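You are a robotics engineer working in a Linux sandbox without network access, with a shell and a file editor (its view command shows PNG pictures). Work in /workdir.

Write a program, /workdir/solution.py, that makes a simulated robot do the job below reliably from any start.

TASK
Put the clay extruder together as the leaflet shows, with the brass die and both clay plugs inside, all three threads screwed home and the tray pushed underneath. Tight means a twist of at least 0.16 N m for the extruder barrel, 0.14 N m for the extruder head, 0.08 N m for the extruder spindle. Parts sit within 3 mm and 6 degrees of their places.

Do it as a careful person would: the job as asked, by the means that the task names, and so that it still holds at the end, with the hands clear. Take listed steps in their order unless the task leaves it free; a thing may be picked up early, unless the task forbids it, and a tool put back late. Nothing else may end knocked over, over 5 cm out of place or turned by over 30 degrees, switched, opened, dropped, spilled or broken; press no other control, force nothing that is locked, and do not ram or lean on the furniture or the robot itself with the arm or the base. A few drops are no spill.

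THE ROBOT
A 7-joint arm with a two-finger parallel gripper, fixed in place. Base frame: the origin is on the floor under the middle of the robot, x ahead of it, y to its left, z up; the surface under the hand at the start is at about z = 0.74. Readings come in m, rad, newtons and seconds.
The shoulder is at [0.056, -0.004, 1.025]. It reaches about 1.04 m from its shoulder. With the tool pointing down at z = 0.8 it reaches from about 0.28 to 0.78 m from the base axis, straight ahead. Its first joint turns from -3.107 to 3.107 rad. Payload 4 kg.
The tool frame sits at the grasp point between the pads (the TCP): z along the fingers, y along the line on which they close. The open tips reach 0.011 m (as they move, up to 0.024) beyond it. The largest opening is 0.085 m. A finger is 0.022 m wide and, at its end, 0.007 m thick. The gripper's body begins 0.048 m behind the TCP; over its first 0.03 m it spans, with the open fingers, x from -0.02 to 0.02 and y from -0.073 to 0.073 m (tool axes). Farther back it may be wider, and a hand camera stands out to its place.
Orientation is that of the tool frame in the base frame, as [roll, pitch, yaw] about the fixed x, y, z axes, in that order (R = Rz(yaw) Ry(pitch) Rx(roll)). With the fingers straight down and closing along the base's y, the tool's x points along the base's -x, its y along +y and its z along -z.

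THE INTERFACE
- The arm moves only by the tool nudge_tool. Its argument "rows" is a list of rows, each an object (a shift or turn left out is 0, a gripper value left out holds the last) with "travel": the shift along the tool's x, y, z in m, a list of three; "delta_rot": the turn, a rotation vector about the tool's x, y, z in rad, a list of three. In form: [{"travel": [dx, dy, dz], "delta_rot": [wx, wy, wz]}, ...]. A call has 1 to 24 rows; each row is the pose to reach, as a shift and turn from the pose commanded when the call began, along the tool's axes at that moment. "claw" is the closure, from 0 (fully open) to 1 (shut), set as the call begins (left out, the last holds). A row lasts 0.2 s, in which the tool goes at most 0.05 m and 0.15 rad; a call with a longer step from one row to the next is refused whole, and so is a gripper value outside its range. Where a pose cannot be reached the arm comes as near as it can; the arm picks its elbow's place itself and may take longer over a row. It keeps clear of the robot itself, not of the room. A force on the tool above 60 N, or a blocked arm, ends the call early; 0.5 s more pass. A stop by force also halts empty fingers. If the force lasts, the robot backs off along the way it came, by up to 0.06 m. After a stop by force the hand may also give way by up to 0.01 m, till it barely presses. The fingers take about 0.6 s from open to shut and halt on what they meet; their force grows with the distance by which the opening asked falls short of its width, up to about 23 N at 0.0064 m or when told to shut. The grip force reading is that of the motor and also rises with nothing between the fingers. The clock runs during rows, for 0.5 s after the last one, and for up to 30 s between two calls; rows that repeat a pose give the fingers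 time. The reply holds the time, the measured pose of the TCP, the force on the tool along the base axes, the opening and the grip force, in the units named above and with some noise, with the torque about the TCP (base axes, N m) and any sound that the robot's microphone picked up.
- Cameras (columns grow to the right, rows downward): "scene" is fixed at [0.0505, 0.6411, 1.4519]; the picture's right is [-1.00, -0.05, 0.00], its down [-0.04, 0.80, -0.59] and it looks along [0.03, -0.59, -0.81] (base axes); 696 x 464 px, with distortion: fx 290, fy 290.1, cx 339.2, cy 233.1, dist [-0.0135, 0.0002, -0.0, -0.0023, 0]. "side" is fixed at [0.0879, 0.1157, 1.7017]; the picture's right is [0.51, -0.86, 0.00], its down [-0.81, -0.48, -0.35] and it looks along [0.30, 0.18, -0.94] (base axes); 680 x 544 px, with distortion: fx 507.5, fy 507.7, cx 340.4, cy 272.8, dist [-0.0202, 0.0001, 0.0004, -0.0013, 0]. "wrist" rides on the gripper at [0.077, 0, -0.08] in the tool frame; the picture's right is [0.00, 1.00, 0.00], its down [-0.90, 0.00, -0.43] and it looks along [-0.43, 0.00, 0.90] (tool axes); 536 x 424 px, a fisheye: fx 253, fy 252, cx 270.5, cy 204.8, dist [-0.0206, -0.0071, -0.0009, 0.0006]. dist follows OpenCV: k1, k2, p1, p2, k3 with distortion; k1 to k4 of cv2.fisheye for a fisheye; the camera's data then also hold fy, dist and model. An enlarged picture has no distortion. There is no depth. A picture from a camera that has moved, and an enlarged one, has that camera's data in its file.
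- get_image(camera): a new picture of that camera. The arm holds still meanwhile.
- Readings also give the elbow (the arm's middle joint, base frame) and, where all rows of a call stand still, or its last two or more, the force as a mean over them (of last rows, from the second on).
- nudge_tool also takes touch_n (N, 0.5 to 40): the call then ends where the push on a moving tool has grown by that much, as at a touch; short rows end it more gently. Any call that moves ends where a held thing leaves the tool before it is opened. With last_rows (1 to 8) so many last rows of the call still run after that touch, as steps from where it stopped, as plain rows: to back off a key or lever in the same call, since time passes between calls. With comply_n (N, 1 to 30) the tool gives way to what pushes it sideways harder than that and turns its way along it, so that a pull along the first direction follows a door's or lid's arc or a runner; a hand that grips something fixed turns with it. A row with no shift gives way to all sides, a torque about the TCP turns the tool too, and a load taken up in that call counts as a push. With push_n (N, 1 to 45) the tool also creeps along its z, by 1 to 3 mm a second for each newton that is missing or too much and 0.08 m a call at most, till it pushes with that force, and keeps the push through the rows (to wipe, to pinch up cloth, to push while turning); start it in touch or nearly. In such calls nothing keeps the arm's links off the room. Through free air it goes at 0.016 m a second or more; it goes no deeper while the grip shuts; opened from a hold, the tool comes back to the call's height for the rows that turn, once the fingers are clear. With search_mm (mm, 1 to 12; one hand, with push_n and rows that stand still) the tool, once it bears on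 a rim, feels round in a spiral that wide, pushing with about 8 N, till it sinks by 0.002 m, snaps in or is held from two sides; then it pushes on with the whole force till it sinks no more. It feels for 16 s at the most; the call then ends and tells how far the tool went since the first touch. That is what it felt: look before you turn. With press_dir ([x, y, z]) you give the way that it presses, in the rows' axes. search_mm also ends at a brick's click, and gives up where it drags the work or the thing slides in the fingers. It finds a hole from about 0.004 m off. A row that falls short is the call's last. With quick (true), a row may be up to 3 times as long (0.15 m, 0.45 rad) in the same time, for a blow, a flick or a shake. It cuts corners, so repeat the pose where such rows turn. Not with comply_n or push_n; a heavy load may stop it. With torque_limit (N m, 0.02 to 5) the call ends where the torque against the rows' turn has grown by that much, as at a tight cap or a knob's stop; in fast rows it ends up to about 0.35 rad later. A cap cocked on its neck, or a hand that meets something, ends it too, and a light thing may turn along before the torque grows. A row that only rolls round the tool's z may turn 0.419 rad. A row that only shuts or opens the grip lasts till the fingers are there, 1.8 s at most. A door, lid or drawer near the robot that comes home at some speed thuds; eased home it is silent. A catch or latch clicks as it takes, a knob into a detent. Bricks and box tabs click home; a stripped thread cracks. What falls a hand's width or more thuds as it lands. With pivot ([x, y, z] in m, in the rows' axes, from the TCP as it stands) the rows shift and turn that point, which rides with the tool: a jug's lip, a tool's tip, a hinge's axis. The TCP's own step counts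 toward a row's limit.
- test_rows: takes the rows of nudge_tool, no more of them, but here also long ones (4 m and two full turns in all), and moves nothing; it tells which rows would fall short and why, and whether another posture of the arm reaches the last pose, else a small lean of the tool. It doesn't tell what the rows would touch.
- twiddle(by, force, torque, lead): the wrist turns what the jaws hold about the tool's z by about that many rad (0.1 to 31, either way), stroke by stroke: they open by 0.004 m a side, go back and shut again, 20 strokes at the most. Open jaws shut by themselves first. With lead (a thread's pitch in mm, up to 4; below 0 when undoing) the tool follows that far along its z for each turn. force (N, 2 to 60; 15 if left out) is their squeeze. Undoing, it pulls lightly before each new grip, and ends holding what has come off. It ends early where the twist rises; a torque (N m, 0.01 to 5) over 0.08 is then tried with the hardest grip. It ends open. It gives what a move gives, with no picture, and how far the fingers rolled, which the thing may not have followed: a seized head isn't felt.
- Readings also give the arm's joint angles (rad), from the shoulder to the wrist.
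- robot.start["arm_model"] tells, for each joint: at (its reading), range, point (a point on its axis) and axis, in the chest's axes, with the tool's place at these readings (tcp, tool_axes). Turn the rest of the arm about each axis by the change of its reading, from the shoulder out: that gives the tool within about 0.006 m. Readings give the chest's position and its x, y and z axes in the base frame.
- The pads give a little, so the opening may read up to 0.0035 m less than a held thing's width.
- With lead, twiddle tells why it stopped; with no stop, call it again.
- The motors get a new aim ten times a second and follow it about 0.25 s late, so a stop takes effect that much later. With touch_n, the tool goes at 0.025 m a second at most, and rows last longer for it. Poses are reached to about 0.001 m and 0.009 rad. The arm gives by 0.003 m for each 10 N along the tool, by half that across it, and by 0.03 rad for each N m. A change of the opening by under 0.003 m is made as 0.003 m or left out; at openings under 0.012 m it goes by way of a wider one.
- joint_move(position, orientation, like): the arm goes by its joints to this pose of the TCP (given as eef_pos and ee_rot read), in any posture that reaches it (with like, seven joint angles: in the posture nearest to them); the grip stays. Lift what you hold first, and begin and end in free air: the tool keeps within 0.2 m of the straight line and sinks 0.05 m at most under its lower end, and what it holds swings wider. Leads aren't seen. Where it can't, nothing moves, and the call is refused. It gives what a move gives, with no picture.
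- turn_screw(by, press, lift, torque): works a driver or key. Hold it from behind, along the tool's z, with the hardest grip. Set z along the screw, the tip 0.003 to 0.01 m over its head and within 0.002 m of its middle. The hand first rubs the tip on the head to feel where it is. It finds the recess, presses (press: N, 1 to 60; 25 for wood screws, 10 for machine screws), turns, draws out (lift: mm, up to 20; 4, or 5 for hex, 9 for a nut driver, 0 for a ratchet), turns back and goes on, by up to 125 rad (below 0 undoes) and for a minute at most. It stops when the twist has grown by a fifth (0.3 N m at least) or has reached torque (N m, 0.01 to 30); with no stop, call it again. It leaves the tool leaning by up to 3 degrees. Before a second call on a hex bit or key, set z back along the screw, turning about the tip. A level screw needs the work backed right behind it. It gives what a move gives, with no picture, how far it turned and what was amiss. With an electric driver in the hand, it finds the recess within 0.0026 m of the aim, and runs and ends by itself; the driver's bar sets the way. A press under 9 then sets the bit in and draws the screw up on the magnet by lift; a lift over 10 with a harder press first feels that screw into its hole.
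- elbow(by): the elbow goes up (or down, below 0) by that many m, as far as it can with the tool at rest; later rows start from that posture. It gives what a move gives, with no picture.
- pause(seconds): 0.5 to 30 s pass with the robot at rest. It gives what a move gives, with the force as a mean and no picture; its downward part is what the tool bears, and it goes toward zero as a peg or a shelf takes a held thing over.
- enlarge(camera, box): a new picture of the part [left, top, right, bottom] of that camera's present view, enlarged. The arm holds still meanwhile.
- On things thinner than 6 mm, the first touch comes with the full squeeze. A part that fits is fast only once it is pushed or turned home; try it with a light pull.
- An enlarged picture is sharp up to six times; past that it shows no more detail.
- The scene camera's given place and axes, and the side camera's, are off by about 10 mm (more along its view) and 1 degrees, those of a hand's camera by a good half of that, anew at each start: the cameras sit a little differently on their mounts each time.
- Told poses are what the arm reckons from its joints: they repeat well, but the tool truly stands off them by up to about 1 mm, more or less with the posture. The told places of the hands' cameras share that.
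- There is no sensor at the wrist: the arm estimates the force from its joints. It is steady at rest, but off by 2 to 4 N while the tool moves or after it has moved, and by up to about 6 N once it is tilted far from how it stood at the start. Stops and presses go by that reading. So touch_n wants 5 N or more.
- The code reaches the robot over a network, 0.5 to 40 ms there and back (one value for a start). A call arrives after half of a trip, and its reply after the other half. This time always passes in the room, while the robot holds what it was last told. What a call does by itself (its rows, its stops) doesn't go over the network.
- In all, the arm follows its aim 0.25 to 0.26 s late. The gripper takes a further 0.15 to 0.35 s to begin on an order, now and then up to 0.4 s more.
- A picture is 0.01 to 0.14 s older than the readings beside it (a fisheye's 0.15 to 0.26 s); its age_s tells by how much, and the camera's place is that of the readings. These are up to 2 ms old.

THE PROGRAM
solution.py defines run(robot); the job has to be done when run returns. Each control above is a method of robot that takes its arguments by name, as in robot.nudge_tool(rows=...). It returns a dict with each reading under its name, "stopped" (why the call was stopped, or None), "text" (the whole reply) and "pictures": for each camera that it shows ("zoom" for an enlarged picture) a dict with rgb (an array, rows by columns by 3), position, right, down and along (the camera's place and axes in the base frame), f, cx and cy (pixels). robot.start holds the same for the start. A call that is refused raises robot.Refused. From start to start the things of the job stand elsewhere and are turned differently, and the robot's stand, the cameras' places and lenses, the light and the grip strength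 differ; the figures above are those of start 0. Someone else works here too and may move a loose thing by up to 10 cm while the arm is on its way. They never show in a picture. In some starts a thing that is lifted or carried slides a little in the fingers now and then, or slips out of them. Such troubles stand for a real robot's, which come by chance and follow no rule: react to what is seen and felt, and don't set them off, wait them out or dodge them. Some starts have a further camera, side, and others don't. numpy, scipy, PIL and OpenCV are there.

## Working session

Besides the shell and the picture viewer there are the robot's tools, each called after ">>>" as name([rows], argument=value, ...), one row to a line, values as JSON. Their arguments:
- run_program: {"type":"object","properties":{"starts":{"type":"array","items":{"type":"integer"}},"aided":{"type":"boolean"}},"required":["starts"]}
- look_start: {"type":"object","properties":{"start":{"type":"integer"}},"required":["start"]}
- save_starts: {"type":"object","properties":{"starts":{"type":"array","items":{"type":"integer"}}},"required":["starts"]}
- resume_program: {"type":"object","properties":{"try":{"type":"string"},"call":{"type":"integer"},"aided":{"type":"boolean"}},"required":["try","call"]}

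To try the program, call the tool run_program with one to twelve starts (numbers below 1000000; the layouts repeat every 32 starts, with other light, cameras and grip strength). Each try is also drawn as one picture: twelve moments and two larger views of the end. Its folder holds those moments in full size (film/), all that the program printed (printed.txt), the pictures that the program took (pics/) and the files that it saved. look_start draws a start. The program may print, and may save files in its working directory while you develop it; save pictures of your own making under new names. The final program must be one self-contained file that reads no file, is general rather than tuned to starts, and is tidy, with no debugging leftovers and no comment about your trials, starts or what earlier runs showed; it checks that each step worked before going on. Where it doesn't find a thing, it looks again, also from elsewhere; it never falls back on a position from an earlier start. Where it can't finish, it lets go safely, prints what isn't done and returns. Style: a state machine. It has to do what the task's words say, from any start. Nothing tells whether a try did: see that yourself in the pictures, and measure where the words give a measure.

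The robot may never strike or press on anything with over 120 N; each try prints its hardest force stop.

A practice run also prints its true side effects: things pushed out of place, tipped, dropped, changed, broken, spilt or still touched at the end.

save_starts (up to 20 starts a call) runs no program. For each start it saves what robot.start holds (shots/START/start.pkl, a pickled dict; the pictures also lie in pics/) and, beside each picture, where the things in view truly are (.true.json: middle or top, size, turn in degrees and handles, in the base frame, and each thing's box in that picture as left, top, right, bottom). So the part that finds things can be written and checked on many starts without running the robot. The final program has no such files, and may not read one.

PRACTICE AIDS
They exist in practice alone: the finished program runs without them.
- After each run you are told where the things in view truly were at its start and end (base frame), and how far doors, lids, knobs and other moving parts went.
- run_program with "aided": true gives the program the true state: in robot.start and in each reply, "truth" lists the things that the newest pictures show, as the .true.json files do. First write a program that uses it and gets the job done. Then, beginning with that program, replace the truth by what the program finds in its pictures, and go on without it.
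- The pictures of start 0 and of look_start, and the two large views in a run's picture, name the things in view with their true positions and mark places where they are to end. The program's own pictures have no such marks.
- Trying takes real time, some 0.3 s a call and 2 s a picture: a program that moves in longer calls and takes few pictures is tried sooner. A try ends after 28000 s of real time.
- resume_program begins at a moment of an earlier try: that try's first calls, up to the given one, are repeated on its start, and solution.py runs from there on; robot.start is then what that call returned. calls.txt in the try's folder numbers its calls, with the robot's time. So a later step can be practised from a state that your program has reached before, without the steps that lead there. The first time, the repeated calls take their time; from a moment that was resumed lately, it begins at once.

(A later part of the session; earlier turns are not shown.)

```bash
cd /workdir; cat src/10_head.py src/20_arm.py src/25_shapes.py
```

```text
"""Assembles the clay extruder: die, barrel, two plugs, piston, head, spindle, tray.

The wrist camera charts the table by colour and finds each thing's pose by fitting its shape to
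the edges in a close-up. A state machine (Assembly) fetches the parts in turn, puts each in its
place, screws it home if it has a thread, and measures the result before it goes on.
"""
from contextlib import contextmanager
from dataclasses import dataclass, field, replace
from enum import Enum
from itertools import product

import cv2
import numpy as np
from scipy import ndimage
from scipy.optimize import least_squares
from scipy.spatial.transform import Rotation

MM = 1e-3
DEG = np.pi / 180
UP = np.array([0.0, 0.0, 1.0])
TABLE_Z = 0.74


class Setback(Exception):
    """A step did not work; the state machine decides what to do about it."""


# ---------------------------------------------------------------- geometry

def unit(v):
    v = np.asarray(v, float)
    return v / (np.linalg.norm(v, axis=-1, keepdims=True) + 1e-12)


def heading(angle):
    return np.array([np.cos(angle), np.sin(angle), 0.0])


def bearing(v):
    return np.arctan2(v[1], v[0])


def wrap(angle):
    return (angle + np.pi) % (2 * np.pi) - np.pi


def angle_between(a, b):
    return np.arccos(np.clip(unit(a) @ unit(b), -1, 1))


def turn(rotvec):
    return cv2.Rodrigues(np.asarray(rotvec, float))[0]


def rotvec(matrix):
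    return Rotation.from_matrix(matrix).as_rotvec()


def swing(a, b):
    """The shortest rotation that takes direction a to direction b."""
    return turn(unit(np.cross(a, b)) * angle_between(a, b))


@dataclass(frozen=True, eq=False)
class Pose:
    p: np.ndarray
    R: np.ndarray = field(default_factory=lambda: np.eye(3))

    @staticmethod
    def of(p, z, x):
        """The pose at p with the given z axis and its x axis nearest to x."""
        z = unit(z)
        x = unit(x - z * (x @ z))
        return Pose(np.asarray(p, float), np.column_stack([x, np.cross(z, x), z]))

    x = property(lambda self: self.R[:, 0])
    y = property(lambda self: self.R[:, 1])
    z = property(lambda self: self.R[:, 2])

    def __matmul__(self, other):
        return Pose(self.p + self.R @ other.p, self.R @ other.R)

    def inverse(self):
        return Pose(-self.R.T @ self.p, self.R.T)

    def outer(self, points):
        return np.asarray(points) @ self.R.T + self.p

    def inner(self, points):
        return (np.asarray(points) - self.p) @ self.R

    def shifted(self, shift):
        return Pose(self.p + shift, self.R)

    def at_height(self, z):
        return Pose(np.array([self.p[0], self.p[1], z]), self.R)

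    def toward(self, other, share):
        return Pose(self.p + share * (other.p - self.p),
                    self.R @ turn(share * rotvec(self.R.T @ other.R)))


def spun(angle):
    return Pose(np.zeros(3), turn(UP * angle))


def levelled(pose):
    """The pose, set level on the table."""
    return Pose(pose.p).at_height(TABLE_Z) @ spun(bearing(pose.x))


def pitched(angle):
    """A turn about the tool's y; a positive one lifts the camera's side."""
    return Pose(np.zeros(3), turn([0, angle, 0]))


def backed(tool, distance):
    return tool.shifted(-distance * tool.z)


# ---------------------------------------------------------------- the arm

class Kinematics:
    """Reach and joint limits of the arm with its elbow up."""

    def __init__(self, start):
        model = start["arm_model"]
        chest = Pose(np.array(start["chest position"]), np.array(start["chest axes"]).T)
        axes = np.array(model["tool_axes"]) @ chest.R.T
        self.low, self.high = np.array(model["range"]).T
        self.points = chest.outer(model["point"])
        self.axes = unit(np.array(model["axis"]) @ chest.R.T)
        self.tool = Pose.of(chest.outer(model["tcp"]), axes[2], axes[0])
        self.tool, self.points, self.axes = self.chain(-np.array(model["at"]))
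        self.base = self.points[0] * [1, 1, 0]
        self.signs = np.sign(self.axes.sum(1))

    def chain(self, joints):
        """The tool's pose, and a point and the axis of each joint."""
        link, points, axes = Pose(np.zeros(3)), [], []
        for point, axis, angle in zip(self.points, self.axes, joints):
            points.append(link.outer(point))
            axes.append(link.R @ axis)
            R = turn(axis * angle)
            link = link @ Pose(point - R @ point, R)
        return link @ self.tool, np.array(points), np.array(axes)

    def solve(self, pose):
        """Joint angles for the pose, or None where it is out of reach."""
        shoulder, elbow, wrist = self.points[[1, 3, 5], 2]
        upper, fore = elbow - shoulder, wrist - elbow
        centre = pose.p - (self.tool.p[2] - wrist) * pose.z - self.base - shoulder * UP
        swivel, out = bearing(centre), np.hypot(*centre[:2])
        cosine = (out ** 2 + centre[2] ** 2 - upper ** 2 - fore ** 2) / (2 * upper * fore)
        if abs(cosine) > 1:
            return None
        bend = np.arccos(cosine)
        lift = np.arctan2(out, centre[2]) - np.arctan2(fore * np.sin(bend), upper + fore * cosine)
        rest = (turn(UP * swivel) @ turn([0, lift + bend, 0])).T @ pose.R @ self.tool.R.T
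        return self.signs * [swivel, lift, 0, bend, bearing(rest[:, 2]),
                             np.arccos(np.clip(rest[2, 2], -1, 1)), np.arctan2(rest[2, 1], -rest[2, 0])]

    @staticmethod
    def most_swivel(joints):
        """The robot's mast is in the first joint's way, and its head sooner for a high elbow."""
        return 1.45 + 0.3 * joints[1]

    def slack(self, joints):
        """How far the joints are from their ends, from the mast and from a straight elbow or wrist."""
        if joints is None:
            return -1.0
        return min((joints - self.low).min(), (self.high - joints).min(),
                   self.most_swivel(joints) - joints[0], joints[3] - 0.1, joints[5] - 0.15)


class Arm:
    """Moves the tool and keeps the latest readings."""
    OPENING = 0.0853

    def __init__(self, robot):
        self.robot = robot
        self.kinematics = Kinematics(robot.start)
        self.read(robot.start)
        self.aim = self.pose

    def read(self, reply):
        self.pose = Pose(np.array(reply["eef_pos"]),
                         Rotation.from_euler("xyz", reply["ee_rot"]).as_matrix())
        self.joints = np.array(reply["joint angles"])
        self.width = reply["width"]
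        self.stopped = reply["stopped"]

    def call(self, control, **arguments):
        self.read(getattr(self.robot, control)(**arguments))
        self.aim = self.pose

    def follow(self, poses, **options):
        """Runs through the poses, one a row. Returns why it was stopped, or None."""
        for first in range(0, len(poses), 24):
            batch = poses[first:first + 24]
            steps = [self.aim.inverse() @ pose for pose in batch]
            rows = [{"travel": s.p.tolist(), "delta_rot": rotvec(s.R).tolist()} for s in steps]
            self.call("nudge_tool", rows=rows, **options)
            if self.stopped:
                break
            self.aim = batch[-1]
        return self.stopped

    @staticmethod
    def line(start, goal, step=0.035, twist=0.12):
        rows = int(max(np.linalg.norm(goal.p - start.p) / step,
                       np.linalg.norm(rotvec(start.R.T @ goal.R)) / twist)) + 1
        return [start.toward(goal, (k + 1) / rows) for k in range(rows)]

    def move(self, goal, step=0.035, **options):
        return self.follow(self.line(self.aim, goal, step) + [goal], **options)

    def settle(self, goal):
        """Moves to the goal and works the joints' dead band out of the pose."""
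        self.move(goal, step=0.015)
        for _ in range(3):
            miss = goal.p - self.pose.p
            if self.stopped or np.linalg.norm(miss * [1, 1, 0.5]) < 0.5 * MM:
                break
            self.follow([self.aim.shifted(0.8 * miss)] * 2)

    def sweep(self, waypoints, step=0.04, twist=0.13):
        """Runs through the waypoints at an even speed."""
        waypoints = [self.aim, *waypoints]
        cost = [max(np.linalg.norm(b.p - a.p) / step, np.linalg.norm(rotvec(a.R.T @ b.R)) / twist)
                for a, b in zip(waypoints, waypoints[1:])]
        marks = np.r_[0, np.cumsum(np.array(cost) + 1e-6)]
        poses = []
        for mark in np.linspace(0, marks[-1], int(marks[-1]) + 2)[1:-1]:
            k = np.searchsorted(marks, mark) - 1
            poses.append(waypoints[k].toward(waypoints[k + 1], (mark - marks[k]) / cost[k]))
        return self.follow(poses + [waypoints[-1]] * 2)

    def elbow_up(self):
        if abs(self.joints[2]) > 0.4:
            self.call("elbow", by=0.3)

    def set_opening(self, width):
        claw = float(np.clip(1 - width / self.OPENING, 0, 1))
        self.follow([self.aim] * 2, claw=claw)


# ---------------------------------------------------------------- shapes (sizes in mm)

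class Region:
    """The inside of a polygon, less a thin skin."""

    def __init__(self, polygon):
        self.cell = max(0.1 * MM, np.ptp(polygon) / 1600)
        self.corner = polygon.min(0) - 10 * self.cell
        cells = np.round((polygon - self.corner) / self.cell).astype(np.int32)
        mask = cv2.fillPoly(np.zeros(cells.max(0)[::-1] + 10, np.uint8), [cells], 1)
        self.mask = cv2.erode(mask, np.ones((5, 5), np.uint8)) > 0

    def holds(self, u, v):
        column = np.clip((u - self.corner[0]) / self.cell + 0.5, 0, self.mask.shape[1] - 1)
        row = np.clip((v - self.corner[1]) / self.cell + 0.5, 0, self.mask.shape[0] - 1)
        return self.mask[row.astype(int), column.astype(int)]


def strokes(corners, spacing=1.5 * MM):
    """Points and directions along a line through the corners."""
    corners = np.asarray(corners, float)
    legs = np.diff(corners, axis=0)
    marks = np.r_[0, np.cumsum(np.linalg.norm(legs, axis=1))]
    count = max(2, round(marks[-1] / spacing))
    at = (np.arange(count) + 0.5) / count * marks[-1]
    leg = np.searchsorted(marks, at) - 1
    return np.hstack([corners[leg] + unit(legs)[leg] * (at - marks[leg])[:, None], unit(legs)[leg]])


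class Lathe:
    """A solid of revolution from its (radius, height) profile."""

    def __init__(self, profile):
        self.profile = np.array(profile, float) * MM
        self.region = Region(np.vstack([self.profile, self.profile[::-1] * [-1, 1]])
                             if self.profile[0, 0] == 0 else self.profile)
        rings = []
        for radius, z in profile:
            count = int(np.clip(8 * np.ceil(radius / 2), 0, 96))
            c, s = (f(np.arange(count) * 2 * np.pi / max(count, 1)) for f in (np.cos, np.sin))
            rings.append(np.column_stack([radius * MM * c, radius * MM * s, 0 * c + z * MM,
                                          -s, c, 0 * c]))
        self.edges = np.vstack(rings)

    def holds(self, points):
        return self.region.holds(np.hypot(points[..., 0], points[..., 1]), points[..., 2])

    def outline(self, eye):
        lines = [self.edges]
        for (r0, z0), (r1, z1) in zip(self.profile, self.profile[1:]):
            if z1 - z0 > 3.5 * MM and np.hypot(*eye[:2]) > 1.2 * r0 and abs(r1 - r0) < 1 * MM:
                for side in (-1, 1):
                    out = heading(bearing(eye) + side * np.arccos(r0 / np.hypot(*eye[:2])))
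                    lines.append(strokes([r0 * out + z0 * UP, r1 * out + z1 * UP], 1 * MM))
        return np.vstack(lines)


class Prism:
    """An upright solid on a polygon, with a bevel round its top, less the prism cut out of it."""

    def __init__(self, polygon, low, high, bevel=0.0, cut=None):
        polygon = np.array(polygon, float) * MM
        top = polygon - bevel * MM * np.sign(polygon - polygon.mean(0))
        self.low, self.shoulder, self.high = low * MM, (high - bevel) * MM, high * MM
        self.region, self.cut = Region(polygon), cut
        loops = [(polygon, self.low), (polygon, self.shoulder)] + [(top, self.high)] * bool(bevel)
        lines = [strokes([[*corner, z] for corner in [*loop, loop[0]]], 2 * MM) for loop, z in loops]
        if len(polygon) == 4:
            lines += [strokes([[*c, self.low], [*c, self.shoulder]], 2 * MM) for c in polygon]
        self.edges = np.vstack(lines + ([cut.edges] if cut else []))

    def holds(self, points):
        x, y, z = np.moveaxis(points, -1, 0)
        inside = (z > self.low + 0.2 * MM) & (z < self.shoulder - 0.2 * MM) & self.region.holds(x, y)
        return inside & ~self.cut.holds(points) if self.cut else inside

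    def outline(self, eye):
        return self.edges


def rectangle(x0, x1, y0, y1):
    return [(x0, y0), (x1, y0), (x1, y1), (x0, y1)]


def rounded(half_x, half_y, radius):
    return [(sx * (half_x - radius) + radius * np.cos(a), sy * (half_y - radius) + radius * np.sin(a))
            for k, (sx, sy) in enumerate([(1, 1), (-1, 1), (-1, -1), (1, -1)])
            for a in (k + np.linspace(0, 1, 5)) * np.pi / 2]


def lobed(radius, depth):
    return [(radius + depth * np.cos(6 * a)) * heading(a)[:2] for a in np.arange(96) * np.pi / 48]


class Shape:
    """A thing made of solids; its foot is at z = 0."""
    STRIDE = np.r_[0.5:3:0.5, 3:12:1.0, 12:130:2.5] * MM

    def __init__(self, *solids):
        self.solids = solids
        self.points = np.vstack([solid.edges[:, :3] for solid in solids])
        self.middle = (self.points.min(0) + self.points.max(0)) / 2
        self.size = 2 * np.linalg.norm(self.points - self.middle, axis=1).max()
        self.height = self.points[:, 2].max()
        self.low, self.high = self.points.min(0), self.points.max(0)
        steps = [np.linspace(a + 0.4 * MM, b - 0.4 * MM, int((b - a) / (4.5 * MM)) + 2)
                 for a, b in zip(self.low, self.high)]
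        cells = np.stack(np.meshgrid(*steps, indexing="ij"), -1)
        filled = self.holds(cells)
        self.skin = np.vstack([self.points[::2], cells[filled & ~ndimage.binary_erosion(filled)]])

    def holds(self, points):
        return np.any([solid.holds(points) for solid in self.solids], 0)

    def outline(self, eye):
        return np.vstack([solid.outline(eye) for solid in self.solids])

    def hides(self, points, eye):
        way = unit(eye - points)
        skip = np.maximum(((self.middle - points) * way).sum(1) - self.size / 2, 0)
        stride = skip[:, None] + self.STRIDE[self.STRIDE < self.size]
        return self.holds(points[:, None] + way[:, None] * stride[..., None]).any(1)


PLATE_TOP = 10 * MM
BOARD_TOP = 12 * MM
NECK = Lathe([(22, 52), (22, 63), (21, 64), (16, 64), (15, 63), (15, 52)])
TUNNEL = Prism(rectangle(-31, 31, -34, 32), 10, 42)
STAND = Shape(Prism(rectangle(-75, 75, -65, 65), 0, 10, 1),
              Prism(rectangle(-41, 41, -34, 40), 10, 52, 0.6, cut=TUNNEL), NECK)
DIE = Shape(Lathe([(3, 0), (14.5, 0), (14.5, 4.2), (20.5, 4.2), (20.5, 13), (19.5, 14), (3, 14)]))
BARREL = Shape(Lathe([(24, 0), (27.2, 0.4), (27.2, 23.7), (22, 24), (22, 76), (22, 87), (21.1, 88),
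                      (19.4, 88), (18.3, 86.8), (18.3, 20), (22.6, 20), (22.6, 1.4)]))
PLUG = Shape(Lathe([(0, 0), (15.5, 0), (17, 1.6), (17, 21.4), (15.5, 23), (0, 23)]))
PISTON = Shape(Lathe([(0, 0), (16.5, 0), (17.55, 1.1), (17.55, 4), (17.55, 6), (17.55, 9.1),
                      (16.7, 10), (8, 10), (8, 23), (7, 24), (0, 24)]))
HEAD = Shape(Lathe([(22.6, 0), (27.4, 0), (27.4, 16), (12.4, 16), (12.4, 26), (7.3, 26),
                    (6.2, 25), (6.2, 10), (22.6, 10)]))
SPINDLE = Shape(Lathe([(0, 0), (5, 0), (6, 1), (6, 55), (0, 55)]),
                Prism(lobed(21.1, 1.75), 55, 65), Prism(lobed(19.4, 1.75), 65, 67))
TRAY = Shape(Prism(rounded(28, 55, 5.5), 0, 20, cut=Prism(rounded(25.4, 52.4, 3), 2, 20)))
HOLDER = Shape(Lathe([(0, 0), (29, 0), (29, 30), (0, 30)]))
BOARD = Shape(Prism(rectangle(-135, 135, -160, 160), 0, 12))


def fingertip(opening):
    """How far the fingertips reach beyond the TCP."""
    return np.sqrt((57.1 * MM) ** 2 - (opening / 2 - 4.9 * MM) ** 2) - 32.5 * MM


def hand_boxes(opening, body=True):
    """Low and high corners (tool frame) of boxes round the fingers, links, palm, wrist and camera."""
    def paired(boxes):
        return np.vstack([boxes, np.array(boxes)[:, [0, 4, 2, 3, 1, 5]] * [1, -1, 1, 1, -1, 1]])

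    y, tip = opening / 2 / MM, fingertip(opening) / MM
    crank = 34 * DEG - np.arcsin((y - 4.9) / 57.1)
    out, back = 37.6 + 31.8 * np.cos(crank), -77 + 31.8 * np.sin(crank)
    finger = [[-11, y, tip - 8, 11, y + 7.5, tip], [-11, y, tip - 40, 11, y + 15, tip - 7],
              [-16, y, tip - 56, 16, y + 17, tip - 38]]
    links = [[-14, 0, -100, 14, y + 32.5, tip - 44], [-14, 0, -100, 14, out, back],
             [-14, 0, -100, 14, (out + y + 40) / 2, (back + tip - 37) / 2],
             [-20, 0, -100, 20, y + 15, tip - 50]]
    palm = [[-20, -42, -100, 20, 42, -68]]
    rest = [[-42, -42, -360, 42, 42, -95], [-53, -20, -120, 0, 20, -80],
            [0, -15, -125, 98, 15, -78], [0, -46, -172, 78, 46, -128]]
    boxes = np.vstack([paired(finger), paired(links), palm + rest * body]) * MM
    return boxes[:, :3], boxes[:, 3:]
```

```bash
cd /workdir; cat src/60_work.py
```

```text
# ---------------------------------------------------------------- handling

class Handler(Worker):
    """Picks things up, keeps track of how they lie in the hand, and sets them down."""
    TOUCH = 7.0

    def __init__(self, robot):
        super().__init__(robot)
        self.taken_at = None

    def creep(self, goal, step=2 * MM):
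        """Moves slowly toward the goal. Tells whether something was touched on the way."""
        stopped = self.arm.move(goal, step=step, touch_n=self.TOUCH)
        if self.held and not self.is_holding():
            raise Setback(f"the {self.held.name} slipped out of the fingers")
        return bool(stopped)

    def is_holding(self):
        spare = 6 * MM if self.held.shape is SPINDLE else 2.5 * MM
        return max(self.grip.width - 4 * MM, 0.6 * MM) < self.arm.width < self.grip.width + spare

    def grasp(self, thing, grip, tool):
        """Goes to the thing, sees where exactly it lies, and shuts the fingers on it."""
        arm = self.arm
        if thing.shape is not SPINDLE:
            thing.pose = tool @ grip.hold
        arm.set_opening(grip.opening)
        self.travel(backed(tool, self.planner.BACK))
        view = self.camera.close_up(thing.centre, 1.2 * thing.shape.size + 0.02)
        fit = fit_shape(thing.shape, view, [thing.pose], grid(8 * MM), spread([4, 4, 1], [3, 3, 4]),
                        self.scene.near(thing.centre, thing))
        log('take', thing.name, 'lean', round(grip.lean / DEG), round(fit.support, 2), (fit.pose.outer(thing.shape.middle) - thing.centre) * 1000, 'tilt', round(thing.tilt / DEG, 1), round(angle_between(fit.pose.z, UP) / DEG, 1))
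        if fit.support < 0.28:
            raise Setback(f"the {thing.name} is no longer where it was")
        tool = fit.pose @ thing.pose.inverse() @ tool
        thing.pose = fit.pose
        arm.move(backed(tool, 0.04))
        if self.creep(tool, 5 * MM) and np.linalg.norm(arm.pose.p - tool.p) > 2.5 * MM:
            raise Setback(f"the fingers met something on their way to the {thing.name}")
        arm.set_opening(0)
        self.taken_at, hold = arm.pose, arm.pose.inverse() @ thing.pose
        self.hold(thing, Grip(hold.shifted([0, grip.hold.p[1] - hold.p[1], 0]), grip.width))
        if not self.is_holding():
            self.hold(None)
            raise Setback(f"the fingers did not close on the {thing.name} as they should")

    def take(self, thing, grip, tool):
        self.grasp(thing, grip, tool)
        if self.arm.move(self.arm.pose.shifted(self.planner.LIFT * UP), step=0.012):
            raise Setback(f"lifting the {thing.name} was stopped: {self.arm.stopped}")
        self.measure_hold()

    def measure_hold(self):
        """Sees how the held thing lies; it may have slid or turned between the pads."""
        shape, tool, guess = self.held.shape, self.arm.pose, self.held_pose()
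        if not self.is_holding():
            raise Setback(f"the {self.held.name} slipped out of the fingers")
        view = self.camera.close_up(guess.outer(shape.middle), 1.2 * shape.size + 0.01)
        view.load = []
        spins = [guess @ spun(angle * DEG) for angle in (range(-30, 30, 5) if shape is SPINDLE else [0])]
        fit = fit_shape(shape, view, spins, grid(2 * MM, tool.x, tool.z),
                        spread([2, 1, 1], [1.5, 2, 1.5], tool.R))
        pads = tool.p + (fingertip(self.grip.width) - 8 * MM) * tool.z
        turned = [nudged(fit.pose, np.r_[np.zeros(3), tool.y * angle * DEG], pads)
                  for angle in range(-28, 29, 4)]
        slid = fit_shape(shape, view, turned, grid(9 * MM, tool.x, tool.z),
                         spread([4, 1, 4], [1.5, 5, 1.5], tool.R), tries=6)
        log('hold', self.held.name, round(fit.support, 2), round(fit.merit), round(slid.support, 2), round(slid.merit), *(np.round(np.r_[tool.R.T @ (f.pose.outer(shape.middle) - guess.outer(shape.middle)) * 1000, tool.R.T @ np.cross(guess.z, f.pose.z) / DEG], 1) for f in (fit, slid)))
        if slid.merit > fit.merit + 8:
            fit = slid
        if fit.support < 0.25:
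            raise Setback(f"the {self.held.name} cannot be made out in the hand")
        self.hold(self.held, Grip(tool.inverse() @ fit.pose, self.grip.width))
        self.held.pose = fit.pose

    def let_go(self):
        """Opens the hand and draws it back."""
        if self.held:
            self.held.pose = self.held_pose()
            self.hold(None)
        self.arm.set_opening(max(self.grip.opening, self.arm.width + 6 * MM))
        self.draw_back()

    def draw_back(self):
        kinematics = self.arm.kinematics
        inward = -heading(bearing(self.arm.pose.p - self.base))
        self.arm.move(backed(self.arm.pose, 0.025), step=0.015)
        for pull in (0, 0.02):
            goal = backed(self.arm.aim, 0.035).shifted(pull * inward)
            if kinematics.slack(kinematics.solve(goal)) > 0:
                self.arm.move(goal)
                return

    def set_down(self):
        """Lays the held thing in a free place, or else back where it was taken."""
        tool = self.planner.berth(self.held, self.grip, self.held.kind.set_downs) or self.taken_at
        self.travel(tool.shifted(0.025 * UP))
        self.creep(tool.shifted(-2 * MM * UP), 3 * MM)
        self.let_go()

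    def sighting_pose(self, tool, top):
        """A pose near that of the tool from which the hand and its load leave the top in view."""
        room, points = self.scene.room(self.held), top.points[::len(top.points) // 150]
        points = points[points[:, 2] > top.points[:, 2].max() - 0.065]

        def merit(pose):
            if not self.planner.ease(room, [(pose, self.arm.width)]) or self.clearance(room, pose) < 8 * MM:
                return -1.0
            share = Outlook(self.camera, pose).shows(points).mean()
            return min(share, 0.45) - np.linalg.norm(pose.p - tool.p)

        steps = np.arange(-4, 5) * 0.045
        log('share', Outlook(self.camera, tool).shows(points).mean())
        if merit(tool) > 0.3:
            return tool
        return max((tool.shifted(shift) for shift in product(steps, steps, [0.0])), key=merit)

    def sight(self, view, top, *beside):
        """The stand's pose as it appears from here, by one part of the stack; None if that is not seen."""
        hiders = [(thing.shape, thing.pose) for thing in [*self.scene.fixed(), *beside]
                  if thing.kind is not top.kind]
        spins = range(0, top.kind.period, 5) or [0]
        fit = fit_shape(top.shape, view, [top.pose @ spun(angle * DEG) for angle in spins], grid(5 * MM),
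                        spread([3, 3, 0.7], [0.3, 0.3, 2]), hiders)
        crown = top.shape.height * UP
        shift = fit.pose.outer(crown) - top.pose.outer(crown)
        log('sight', top.name, round(fit.support, 2), round(fit.merit), np.round(shift * 1000, 1))
        if fit.support < 0.33 or np.linalg.norm(shift) > 8 * MM:
            return None
        if top.shape is STAND:
            return levelled(fit.pose).shifted(shift[2] * UP)
        return self.scene.stand.shifted(shift)

    def slide_stand(self, shift):
        """Draws the stand over the table by its neck, or by the barrel once that is on."""
        arm, scene, planner = self.arm, self.scene, self.planner
        height, inset, leans = (95, 12, (45, 60, 75)) if len(scene.stack) > 1 else (62, 3, (0, 12, 24, 36))
        room, rated = scene.room(), []
        for lean, spin in product(either_way(*leans), range(0, 360, 15)):
            grip = pinch_grip(height * MM * UP, 44 * MM, inset * MM, lean * DEG, spin * DEG, lean / 12 * MM)
            tool = scene.stand @ grip.hold.inverse()
            reach = planner.ease(room, [(tool, grip.opening), (backed(tool, 0.05), grip.opening)])
            slack = arm.kinematics.slack(arm.kinematics.solve(tool.shifted(shift)))
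            rated.append((reach * (slack > 0.1), tool, grip))
        ease, tool, grip = max(rated, key=lambda entry: entry[0])
        if not ease:
            raise Setback("the hand cannot get at the stand")
        self.hold(None, grip)
        arm.set_opening(grip.opening)
        self.travel(backed(tool, 0.05))
        if self.creep(tool, 5 * MM):
            raise Setback("the fingers met something on their way to the stand")
        arm.set_opening(0)
        if abs(arm.width - grip.width) < 3 * MM:
            start = arm.pose
            arm.move(start.shifted(shift), step=4 * MM)
            scene.stand = scene.stand.shifted((arm.pose.p - start.p) * [1, 1, 0])
        self.let_go()
        self.confirm_stand()
```

```bash
cd /workdir; cat src/70_job.py; cat dev/proxy.py dev/aid.py dev/full.py
```

```text
# ---------------------------------------------------------------- the job

@dataclass(frozen=True)
class Step:
    """A part and the heights (mm over the table) of its foot as it goes in."""
    name: str
    entry: float            # where it meets the stack
    engaged: float          # below which it may be let go
    rest: float             # where it stops by itself
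    seat: float             # where it belongs
    torque: float = 0       # N m that screw it home, with a margin
    purchase: float = 0     # how far over its foot the fingertips stay for that
    pitch: float = 1.5

    kind = property(lambda self: KINDS[self.name])
    drops_in = property(lambda self: self.entry - self.rest > 20)


STEPS = [Step("die", 64, 61.5, 59.8, 59.8),
         Step("barrel", 74, 65, 58.5, 54, 0.26, 62),
         Step("plug", 142, 138, 74, 74),
         Step("plug", 142, 138, 97, 97),
         Step("piston", 142, 138, 120, 120),
         Step("head", 142, 138.5, 136.5, 132, 0.23, 0),
         Step("spindle", 158, 156.3, 154.5, 144, 0.14, 48, 2.5),
         Step("tray", 16, 10, 10, 10)]
TRAY_OUT = -103             # mm along the tunnel, of the tray's middle: before the mouth,
TRAY_HOME = -23             # and against the back wall


class State(Enum):
    SURVEY = "survey"
    FETCH = "fetch"
    REARRANGE = "rearrange"
    DRAW_STAND = "draw_stand"
    INSERT = "insert"
    REGRIP = "regrip"
    SCREW = "screw"
    CHECK = "check"
    SLIDE_TRAY = "slide_tray"
    REGRIP_TRAY = "regrip_tray"
    SEAT_TRAY = "seat_tray"
    CHECK_TRAY = "check_tray"
    RECOVER = "recover"
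    FINISH = "finish"
    DONE = "done"


class Assembly:
    """The state machine. Each state is a method that returns the next state."""
    MOST_SETBACKS = 10      # in one step
    MOST_STATES = 60        # in one step
    GRACE = 1.3             # mm by which a part that is in may seem to stand too high
    STROKES = 6.9           # rad that a part is turned before the hand is centred anew
    STROKE_START = 1.2      # the last joint's angle that leaves room for full strokes

    def __init__(self, robot):
        self.robot = robot
        self.hand = Handler(robot)
        self.arm, self.scene, self.planner = self.hand.arm, self.hand.scene, self.hand.planner
        self.steps = list(STEPS)
        self.surveys = self.setbacks = self.doubts = self.states = 0
        self.offered = False        # whether the step's part may be on the stand already
        self.foot = 0.0             # its height there, in mm
        self.tight = False          # whether it has been screwed till the twist rose
        self.seen = None            # the stand's pose as it appears from the hand's present place
        self.tray = None

    step = property(lambda self: self.steps[0])

    def run(self):
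        state = State.SURVEY
        while state is not State.DONE:
            log('==', state.name, self.steps[0].name if self.steps else '')
            try:
                following = getattr(self, state.value)()
            except (Setback, self.robot.Refused, ValueError) as trouble:
                print(f"{state.value}: {trouble}")
                log('SETBACK', trouble)
                self.setbacks += 1
                following = State.DONE if state is State.FINISH else State.RECOVER
            self.states += 1
            spent = self.setbacks > self.MOST_SETBACKS or self.states > self.MOST_STATES
            state = State.FINISH if spent and following is not State.DONE else following
        print("Not done: " + ", ".join(step.name for step in self.steps) if self.steps
              else "The extruder is assembled.")

    def next_step(self):
        step = self.steps.pop(0)
        if self.steps:
            self.scene.stack.append((step.kind, step.seat))
        self.setbacks = self.doubts = self.states = 0
        self.offered = self.tight = False
        return State.FETCH if self.steps else State.FINISH

    def doubt(self, check):
        """The part was not seen in its place: looks once more from another side, then on the table."""
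        self.doubts += 1
        self.offered = self.doubts % 2 == 1
        return check if self.offered else State.SURVEY

    def goals(self, short=0):
        """The poses at which the step's part may be let go, or those so many mm short of them."""
        if self.step.kind.shape is TRAY:
            return [self.scene.on_stand(self.step.rest, TRAY_HOME - short)]
        return all_round(self.scene.on_stand(self.step.entry - 3 + short))

    def survey(self):
        wanted = [step.name for step in self.steps]
        for _ in range(2):
            self.hand.survey(wanted, self.surveys)
            self.surveys += 1
            if all(len(self.scene.all(name)) >= wanted.count(name) for name in wanted):
                break
        return State.FETCH

    def fetch(self):
        things = self.scene.all(self.step.name)
        if not things:
            self.offered = self.doubts > 0
            raise Setback(f"the {self.step.name} is not to be seen")
        if self.steps[1:] and self.planner.stand_shift() is not None:
            return State.DRAW_STAND
        for thing in things:
            pick = self.planner.direct_pick(thing, self.goals())
            if pick:
                self.hand.take(thing, *pick)
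                self.offered = True
                return State.SLIDE_TRAY if thing.shape is TRAY else State.INSERT
        return State.REARRANGE

    def rearrange(self):
        for thing in self.scene.all(self.step.name):
            pick = self.planner.roundabout_pick(thing)
            if pick:
                self.hand.take(thing, *pick)
                self.hand.set_down()
                return State.SURVEY
        self.offered = self.doubts > 0
        raise Setback(f"the hand cannot get at the {self.step.name}")

    def draw_stand(self):
        self.hand.slide_stand(self.planner.stand_shift())
        return State.FETCH

    def hover(self, lift, top):
        """Brings the held part near its goal, sighting the top of the stack on the way."""
        hand, step = self.hand, self.step
        point, size = top.pose.outer(0.8 * top.shape.height * UP), 0.19 if top.shape is STAND else 0.09
        for _ in range(3):
            grip = hand.grip
            ease, tool = self.planner.best_tool(self.scene.room(hand.held), self.goals(3), grip,
                                                self.STROKE_START if step.torque else 0.0)
            if not ease:
                raise Setback(f"the {step.name} cannot be brought to its place as it is held")
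            tool = tool.shifted(lift)
            aside = hand.sighting_pose(tool, top)
            hand.travel(aside)
            self.seen = hand.sight(hand.camera.close_up(point, size), top)
            if self.seen is None:
                raise Setback("the stand is not where it was")
            if aside is not tool:
                hand.travel(tool)
            hand.measure_hold()
            if angle_between(hand.grip.hold.z, grip.hold.z) < 4 * DEG:
                return
        raise Setback(f"the {step.name} keeps turning in the fingers")

    def insert(self):
        hand, arm, step = self.hand, self.arm, self.step
        self.hover(0.03 * UP, self.scene.top())
        room, part = self.scene.room(hand.held), hand.held_pose()
        upright = Pose(self.seen.p, swing(part.z, UP) @ part.R)

        def tool_at(foot):
            return upright.shifted(foot * MM * UP) @ hand.grip.hold.inverse()

        def foot():
            return self.seen.inner(hand.held_pose().p)[2] / MM

        lowest = step.entry - 10 if step.drops_in else step.rest - 3
        while lowest < step.engaged - 1 and min(room.gap(tool_at(lowest), width) for width in
                                                (hand.grip.width, hand.grip.opening)) < 1 * MM:
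            lowest += 1
        arm.settle(tool_at(step.entry + 4))
        if hand.creep(tool_at(lowest)) and foot() > step.engaged:
            log('first stop', foot())
            hand.creep(tool_at(lowest))
        log('insert', step.name, 'foot', foot(), 'lowest', lowest)
        if foot() > step.engaged + self.GRACE:
            arm.follow([arm.aim] * 3, push_n=8, search_mm=4, press_dir=(arm.aim.R.T @ -UP).tolist())
            log('searched', 'foot', foot(), arm.stopped)
        self.foot = foot()
        if not hand.is_holding():
            raise Setback(f"the {step.name} slipped out of the fingers")
        if self.foot > step.engaged + self.GRACE:
            arm.move(tool_at(step.entry + 30), step=0.01)
            raise Setback(f"the {step.name} did not go in")
        self.scene.forget(hand.held)
        if step.torque and angle_between(arm.pose.z, -UP) < 3 * DEG:
            return State.SCREW
        hand.let_go()
        return State.CHECK

    def screwing_pose(self, side):
        """The upright hand round the step's part, with its camera toward the side."""
        height = (self.foot + self.step.purchase) * MM + fingertip(self.hand.grip.width)
        return Pose.of(self.seen.p + height * UP, -UP, side)

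    def regrip(self):
        hand, arm, step = self.hand, self.arm, self.step
        part = Thing(step.kind, self.scene.on_stand(self.foot))
        hand.hold(None, grips(step.kind)[0])
        self.seen = self.scene.stand
        side = heading(bearing(self.seen.p - hand.base) + self.STROKE_START)
        arm.set_opening(hand.grip.opening)
        with self.scene.including(part):
            hand.travel(backed(self.screwing_pose(side), 0.045))
        self.seen = hand.sight(hand.camera.close_up(part.centre, 1.3 * part.shape.size), part)
        if self.seen is None:
            raise Setback(f"the {step.name} is not where it was")
        if hand.creep(self.screwing_pose(side), 5 * MM):
            raise Setback(f"the fingers met something on their way to the {step.name}")
        arm.settle(self.screwing_pose(side))
        if self.tight:
            arm.call("twiddle", by=-2.2, lead=-step.pitch, torque=2 * step.torque)
        if self.tight or self.foot > step.rest + 1.5:
            arm.set_opening(0)
            hand.creep(arm.aim.shifted(-7 * MM * UP))
        return State.SCREW

    def screw(self):
        hand, arm, step = self.hand, self.arm, self.step
        hand.hold(None)
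        side, self.foot = arm.pose.x, min(self.foot, step.rest)
        sink = step.pitch * self.STROKES / (2 * np.pi)
        for _ in range(int((step.rest - step.seat) / sink) + 4):
            roll = arm.joints[6]
            arm.call("twiddle", by=self.STROKES, lead=step.pitch, torque=step.torque)
            drift = (arm.pose.p - self.seen.p) * [1, 1, 0]
            if np.linalg.norm(drift) > 4 * MM:      # the hand has followed the loose stand
                self.seen, self.scene.stand = self.seen.shifted(drift), self.scene.stand.shifted(drift)
            if arm.stopped:
                break
            self.foot = max(step.seat, self.foot - sink)
            start = self.screwing_pose(side)
            arm.sweep([start @ spun((roll - arm.joints[6]) / 2), start])
            arm.elbow_up()
            arm.settle(start)
        self.tight = "twist" in (arm.stopped or "")
        hand.let_go()
        arm.elbow_up()
        if not self.tight:
            raise Setback(f"the {step.name} did not come tight")
        return State.CHECK

    def fit_on_stack(self, view, stand, feet):
        """The best fit of the step's part on the stand's axis, with its foot near one of these heights."""
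        kind = self.step.kind
        guesses = [stand.shifted(foot * MM * UP) @ spun(angle * DEG)
                   for foot in feet for angle in range(0, kind.period, 5) or [0]]
        stack = [(thing.shape, thing.pose.shifted(stand.p - self.scene.stand.p))
                 for thing in self.scene.fixed() if thing.shape is not PLUG]
        fits = [fit_shape(kind.shape, view, guesses, grid(reach), spread([0.8, 0.8, 3], [1, 1, 4]), stack)
                for reach in (0, 1.6 * MM)]
        return max(fits, key=lambda fit: fit.merit)

    def check(self):
        """Measures how high the step's part sits on the stack."""
        hand, step, scene = self.hand, self.step, self.scene
        part = Thing(step.kind, scene.on_stand(step.rest))
        self.arm.set_opening(Arm.OPENING)
        sides = np.roll((0, 60, -60), self.setbacks + self.doubts)
        if step.drops_in:
            point, size = scene.on_stand(step.entry - 15).p, 0.07
            looks = product(sides, ((0, 8), (12, 4), (24, 16), (30, 28)), (0.18,))
        else:
            point, size = part.centre - 0.015 * UP, 0.17 if step.seat < 100 else 0.13
            looks = product(sides, ((0, 38), (45, 5), (30, -10), (22, -15)), (0.24, 0.3))
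        with scene.including(part):
            hand.take_viewpoint(point, looks)
        view = hand.camera.close_up(point, size)
        seen = hand.sight(view, scene.top(), part)
        if seen is None:
            raise Setback("the stand is not where it was")
        scene.stand = levelled(seen)
        fit = self.fit_on_stack(view, seen, np.arange(step.seat, step.rest + 9, 2))
        least = 0.33
        if step.drops_in:
            least = max(0.6, self.fit_on_stack(view, seen, [step.seat - PLUG.height / MM]).support)
        self.foot = seen.inner(fit.pose.p)[2] / MM
        log('check', step.name, round(fit.support, 2), round(fit.merit), 'foot', round(self.foot, 2), 'seat', step.seat, 'tilt', round(angle_between(fit.pose.z, UP) / DEG, 1), np.round(seen.inner(fit.pose.p)[:2] * 1000, 1), 'least', round(least, 2))
        play = 11 if part.shape is PLUG else 3
        if fit.support < least or self.foot < step.seat - play:
            return self.doubt(State.CHECK)
        if step.torque:
            return self.next_step() if self.tight and self.foot < step.seat + 1.8 else State.REGRIP
        if self.foot > step.seat + play:
            raise Setback(f"the {step.name} sits too high")
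        return self.next_step()

    def tray_pose(self, depth, height):
        """The tool's pose with the held tray at that place before or in the tunnel."""
        return self.seen @ Pose(np.array([0, depth, height]) * MM) @ self.hand.grip.hold.inverse()

    def slide_tray(self):
        hand, step = self.hand, self.step
        self.hover((TRAY_OUT - TRAY_HOME + 3) * MM * self.scene.stand.y + 0.028 * UP, self.scene.fixed()[0])
        if (hand.creep(self.tray_pose(TRAY_OUT, step.entry), 5 * MM)
                or hand.creep(self.tray_pose(TRAY_HOME - 8, step.entry - 1), 4 * MM)):
            log('tray stop', self.seen.inner(hand.held_pose().p) * 1000)
            self.arm.move(self.tray_pose(TRAY_OUT, step.entry + 1), step=0.01)
            raise Setback("the tray met something on its way into the tunnel")
        self.scene.forget(hand.held)
        return State.SEAT_TRAY

    def seat_tray(self):
        """Pushes the held tray against the back wall and lets it down."""
        hand, arm, step = self.hand, self.arm, self.step
        arm.settle(self.tray_pose(TRAY_HOME - 4, step.seat + 2))
        hand.creep(self.tray_pose(TRAY_HOME + 2, step.seat + 2), 1 * MM)
        log('seated', self.seen.inner(hand.held_pose().p) * 1000, arm.stopped)
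        hand.creep(arm.pose.shifted(-2 * MM * UP), 1 * MM)
        hand.let_go()
        return State.CHECK_TRAY

    def check_tray(self):
        hand, scene = self.hand, self.scene
        point = scene.on_stand(30, -60).p
        stack = [(thing.shape, thing.pose) for thing in scene.fixed()]
        looks = product(np.roll((0, 60, -60), self.doubts), ((10, 5), (20, 15), (30, 22), (35, 10)), (0.3, 0.36))
        hand.take_viewpoint(point, looks, stack[1:])
        view = hand.camera.close_up(point, 0.19)
        stand = fit_shape(STAND, view, [scene.stand], grid(8 * MM), spread([4, 4, 0.5], [0.3, 0.3, 2]),
                          stack[1:])
        guesses = [stand.pose @ Pose(np.array([0, depth, self.step.seat]) * MM)
                   for depth in range(TRAY_HOME, -70, -4)]
        fit = fit_shape(TRAY, view, guesses, grid(4 * MM), spread([3, 3, 0.5], [0.5, 0.5, 3]), stack)
        miss = stand.pose.inner(fit.pose.p)[:2] / MM - [0, TRAY_HOME]
        log('tray', round(stand.support, 2), (stand.pose.p - scene.stand.p) * 1000, round(fit.support, 2), 'miss', miss, 'yaw', wrap(bearing(fit.pose.x) - bearing(stand.pose.x)) / DEG)
        if min(stand.support, fit.support) < 0.4:
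            return self.doubt(State.CHECK_TRAY)
        scene.stand, self.tray = levelled(stand.pose), Thing(self.step.kind, fit.pose)
        return self.next_step() if np.linalg.norm(miss) < 2.2 else State.REGRIP_TRAY

    def regrip_tray(self):
        """Takes hold of the tray where it lies in the tunnel."""
        room, checked = self.scene.room(), self.tray.centre
        ease, tool, grip = max(((*self.planner.best_tool(room, [self.tray.pose], grip), grip)
                                for grip in grips(self.step.kind)), key=lambda pick: pick[0] - pick[2].cost)
        if not ease:
            raise Setback("the hand cannot get at the tray in the tunnel")
        with self.scene.including(self.tray):
            self.hand.grasp(self.tray, grip, tool)
        self.seen = self.scene.stand.shifted(self.tray.centre - checked)
        return State.SEAT_TRAY

    def recover(self):
        hand, arm = self.hand, self.arm
        arm.call("pause", seconds=1.5)
        if hand.held and hand.is_holding():
            if self.offered and self.setbacks % 3:
                hand.confirm_stand()
                return State.SLIDE_TRAY if hand.held.shape is TRAY else State.INSERT
            hand.set_down()
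            self.offered = False
        else:
            hand.hold(None)
            if arm.pose.p[2] < TABLE_Z + 0.25:
                arm.set_opening(max(arm.width + 6 * MM, 0.012))
                hand.draw_back()
        arm.elbow_up()
        if not self.offered:
            return State.SURVEY
        hand.confirm_stand()
        return State.CHECK_TRAY if self.step.kind.shape is TRAY else State.CHECK

    def finish(self):
        """Leaves the hand empty and high above the table."""
        hand = self.hand
        if hand.held and hand.is_holding():
            hand.set_down()
        hand.hold(None)
        outward = heading(bearing(self.arm.pose.p - hand.base))
        hand.travel(Pose.of(hand.base + 0.42 * outward + (TABLE_Z + 0.33) * UP, -UP, outward))
        return State.DONE


def run(robot):
    Assembly(robot).run()


# ======================= development only =======================
import pickle, time, traceback
np.set_printoptions(precision=4, suppress=True, linewidth=200)
_t0 = time.time()
_log = open('log.txt', 'w')
def log(*a):
    print(*a, file=_log, flush=True)
class Proxy:
    def __init__(s, robot):
        s._r = robot; s.start = robot.start; s.Refused = robot.Refused; s.n = 0; s.shots = []; s.state = robot.start; s.truth = {}; s.tag = ''
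        s._truth(robot.start)
    def _truth(s, r):
        for n in set(t['name'] for t in r.get('truth') or []):
            s.truth[n] = [t for t in r['truth'] if t['name'] == n]
    def T(s, n, i=0):
        return [t for k, v in s.truth.items() if n in k for t in v][i]
    def __getattr__(s, name):
        def f(**kw):
            try: r = getattr(s._r, name)(**kw)
            except s.Refused as e:
                log('REFUSED', name, e); raise
            s.n += 1; s._truth(r)
            opt = {k: (round(v, 3) if isinstance(v, float) else v) for k, v in kw.items() if k not in ('rows', 'like', 'position', 'orientation')}
            if 'eef_pos' in r:
                s.state = r
                known = ('time_s', 'eef_pos', 'ee_rot', 'ft_force', 'moment', 'width', 'gripper_force', 'joint angles', 'elbow', 'chest', 'joints allow')
                extra = [l for l in r['text'].split('\n') if not l.startswith(known)]
                log('#%d %.1f/%d %s' % (s.n, r['time_s'], time.time() - _t0, name[:5]), len(kw.get('rows', [])), opt or '', np.round(np.array(r['eef_pos']) * 1000, 1), 'F', r['ft_force'], 'M', r['moment'], 'w%.1f g%.0f' % (r['width'] * 1000, r['gripper_force']), 'q', np.round(r['joint angles'], 2), ' | '.join(extra))
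            elif r.get('pictures'):
                for k, pc in r['pictures'].items():
                    pc = dict(pc); pc['jpg'] = cv2.imencode('.jpg', pc.pop('rgb')[:, :, ::-1], [cv2.IMWRITE_JPEG_QUALITY, 97, cv2.IMWRITE_JPEG_SAMPLING_FACTOR, cv2.IMWRITE_JPEG_SAMPLING_FACTOR_444])[1].tobytes()
                    s.shots.append(dict(n=s.n, tag=s.tag, kind=k, pic=pc, opt=opt, truth=r.get('truth'), state={k: v for k, v in s.state.items() if k not in ('pictures', 'truth')}))
                log('#%d pic %d' % (s.n, len(s.shots) - 1), s.tag, opt)
            else: log('#%d' % s.n, name, r['text'])
            return r
        return f
    def save(s):
        st = dict(s.start); st['pictures'] = {k: {a: b for a, b in v.items() if a != 'rgb'} for k, v in st.get('pictures', {}).items()}
        pickle.dump(dict(start=st, shots=s.shots), open('shots.pkl', 'wb'))
def run(robot):
    px = Proxy(robot)
    try: experiment(px)
    except Exception:
        log(traceback.format_exc()); print(traceback.format_exc()[-600:])
    finally: px.save()
def from_truth(px, H):
    names = {'stand': 'stand', 'brass': 'die', 'barrel': 'barrel', 'plug': 'plug', 'piston': 'piston', 'extruder head': 'head', 'spindle': 'spindle', 'tray': 'tray', 'star die': 'other die', 'ribbon die': 'other die'}
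    H.scene.things.clear(); H.scene.boards.clear()
    for k, l in px.truth.items():
        for t in l:
            c = np.array(t['centre']); R = turn(UP * t['yaw'] * DEG)
            if 'board' in k: H.scene.boards.append(Pose(c, R))
            for a, b in names.items():
                if a in k:
                    kind = KINDS[b]
                    H.scene.things.append(Thing(kind, Pose(c - R @ kind.shape.middle, R)))
                    H.scene.things[-1].truth = t
    for t in H.scene.all('spindle'):
        H.scene.things.append(Thing(KINDS['holder'], t.pose))
import io, base64, zlib
class _P(pickle.Pickler):
    def persistent_id(s, o):
        if isinstance(o, Proxy): return ('robot',)
        if isinstance(o, Kind): return ('kind', o.name)
        if isinstance(o, type) and globals().get(o.__name__) is o and o.__module__ == __name__: return ('cls', o.__name__)
    def reducer_override(s, o):
        if isinstance(o, np.ndarray) and o.ndim == 3 and o.size > 100000: return np.zeros, (o.shape, o.dtype)
        return NotImplemented
def ckpt(px, obj, name):
    _P(open('ck_%d_%s.pkl' % (px.n, name), 'wb'), 2).dump(obj); log('CKPT', name, px.n)
def restore(px):
    class U(pickle.Unpickler):
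        def persistent_load(s, p): return px if p[0] == 'robot' else KINDS[p[1]] if p[0] == 'kind' else globals()[p[1]]
    return U(io.BytesIO(zlib.decompress(base64.b64decode(CK)))).load()
def experiment(px):
    global log
    A=Assembly(px); plain=log
    def log(*a):
        plain(*a)
        if a and a[0]=='==':
            px.tag=a[1]+' '+a[2]
            if a[1] in('FETCH','INSERT','SCREW','REGRIP','PUSH_TRAY','RECOVER'): ckpt(px,A,a[1]+'_'+a[2])
            px.save()
    A.run()
_fs=fit_shape
def _overlay(shape,view,fit,beside):
    im=view.rgb[:,:,::-1].copy(); _,px,nm=view.edges(shape,fit.pose,beside)
    for p in px: cv2.circle(im,tuple(np.round(p).astype(int).tolist()),1,(255,0,255),-1)
    n=view.camera.arm.robot.n; _overlay.k[n]=_overlay.k.get(n,0)+1
    cv2.imwrite('fit_%04d_%d.jpg'%(n,_overlay.k[n]),im,[cv2.IMWRITE_JPEG_QUALITY,85])
_overlay.k={}
def fit_shape(shape,view,guesses,shifts,prior,beside=(),tries=4):
    f=_fs(shape,view,guesses,shifts,prior,beside,tries)
    if not view.camera.arm.robot.tag.startswith('SURVEY') and _overlay.k.get(view.camera.arm.robot.n,0)<3: _overlay(shape,view,f,beside)
    return f
```

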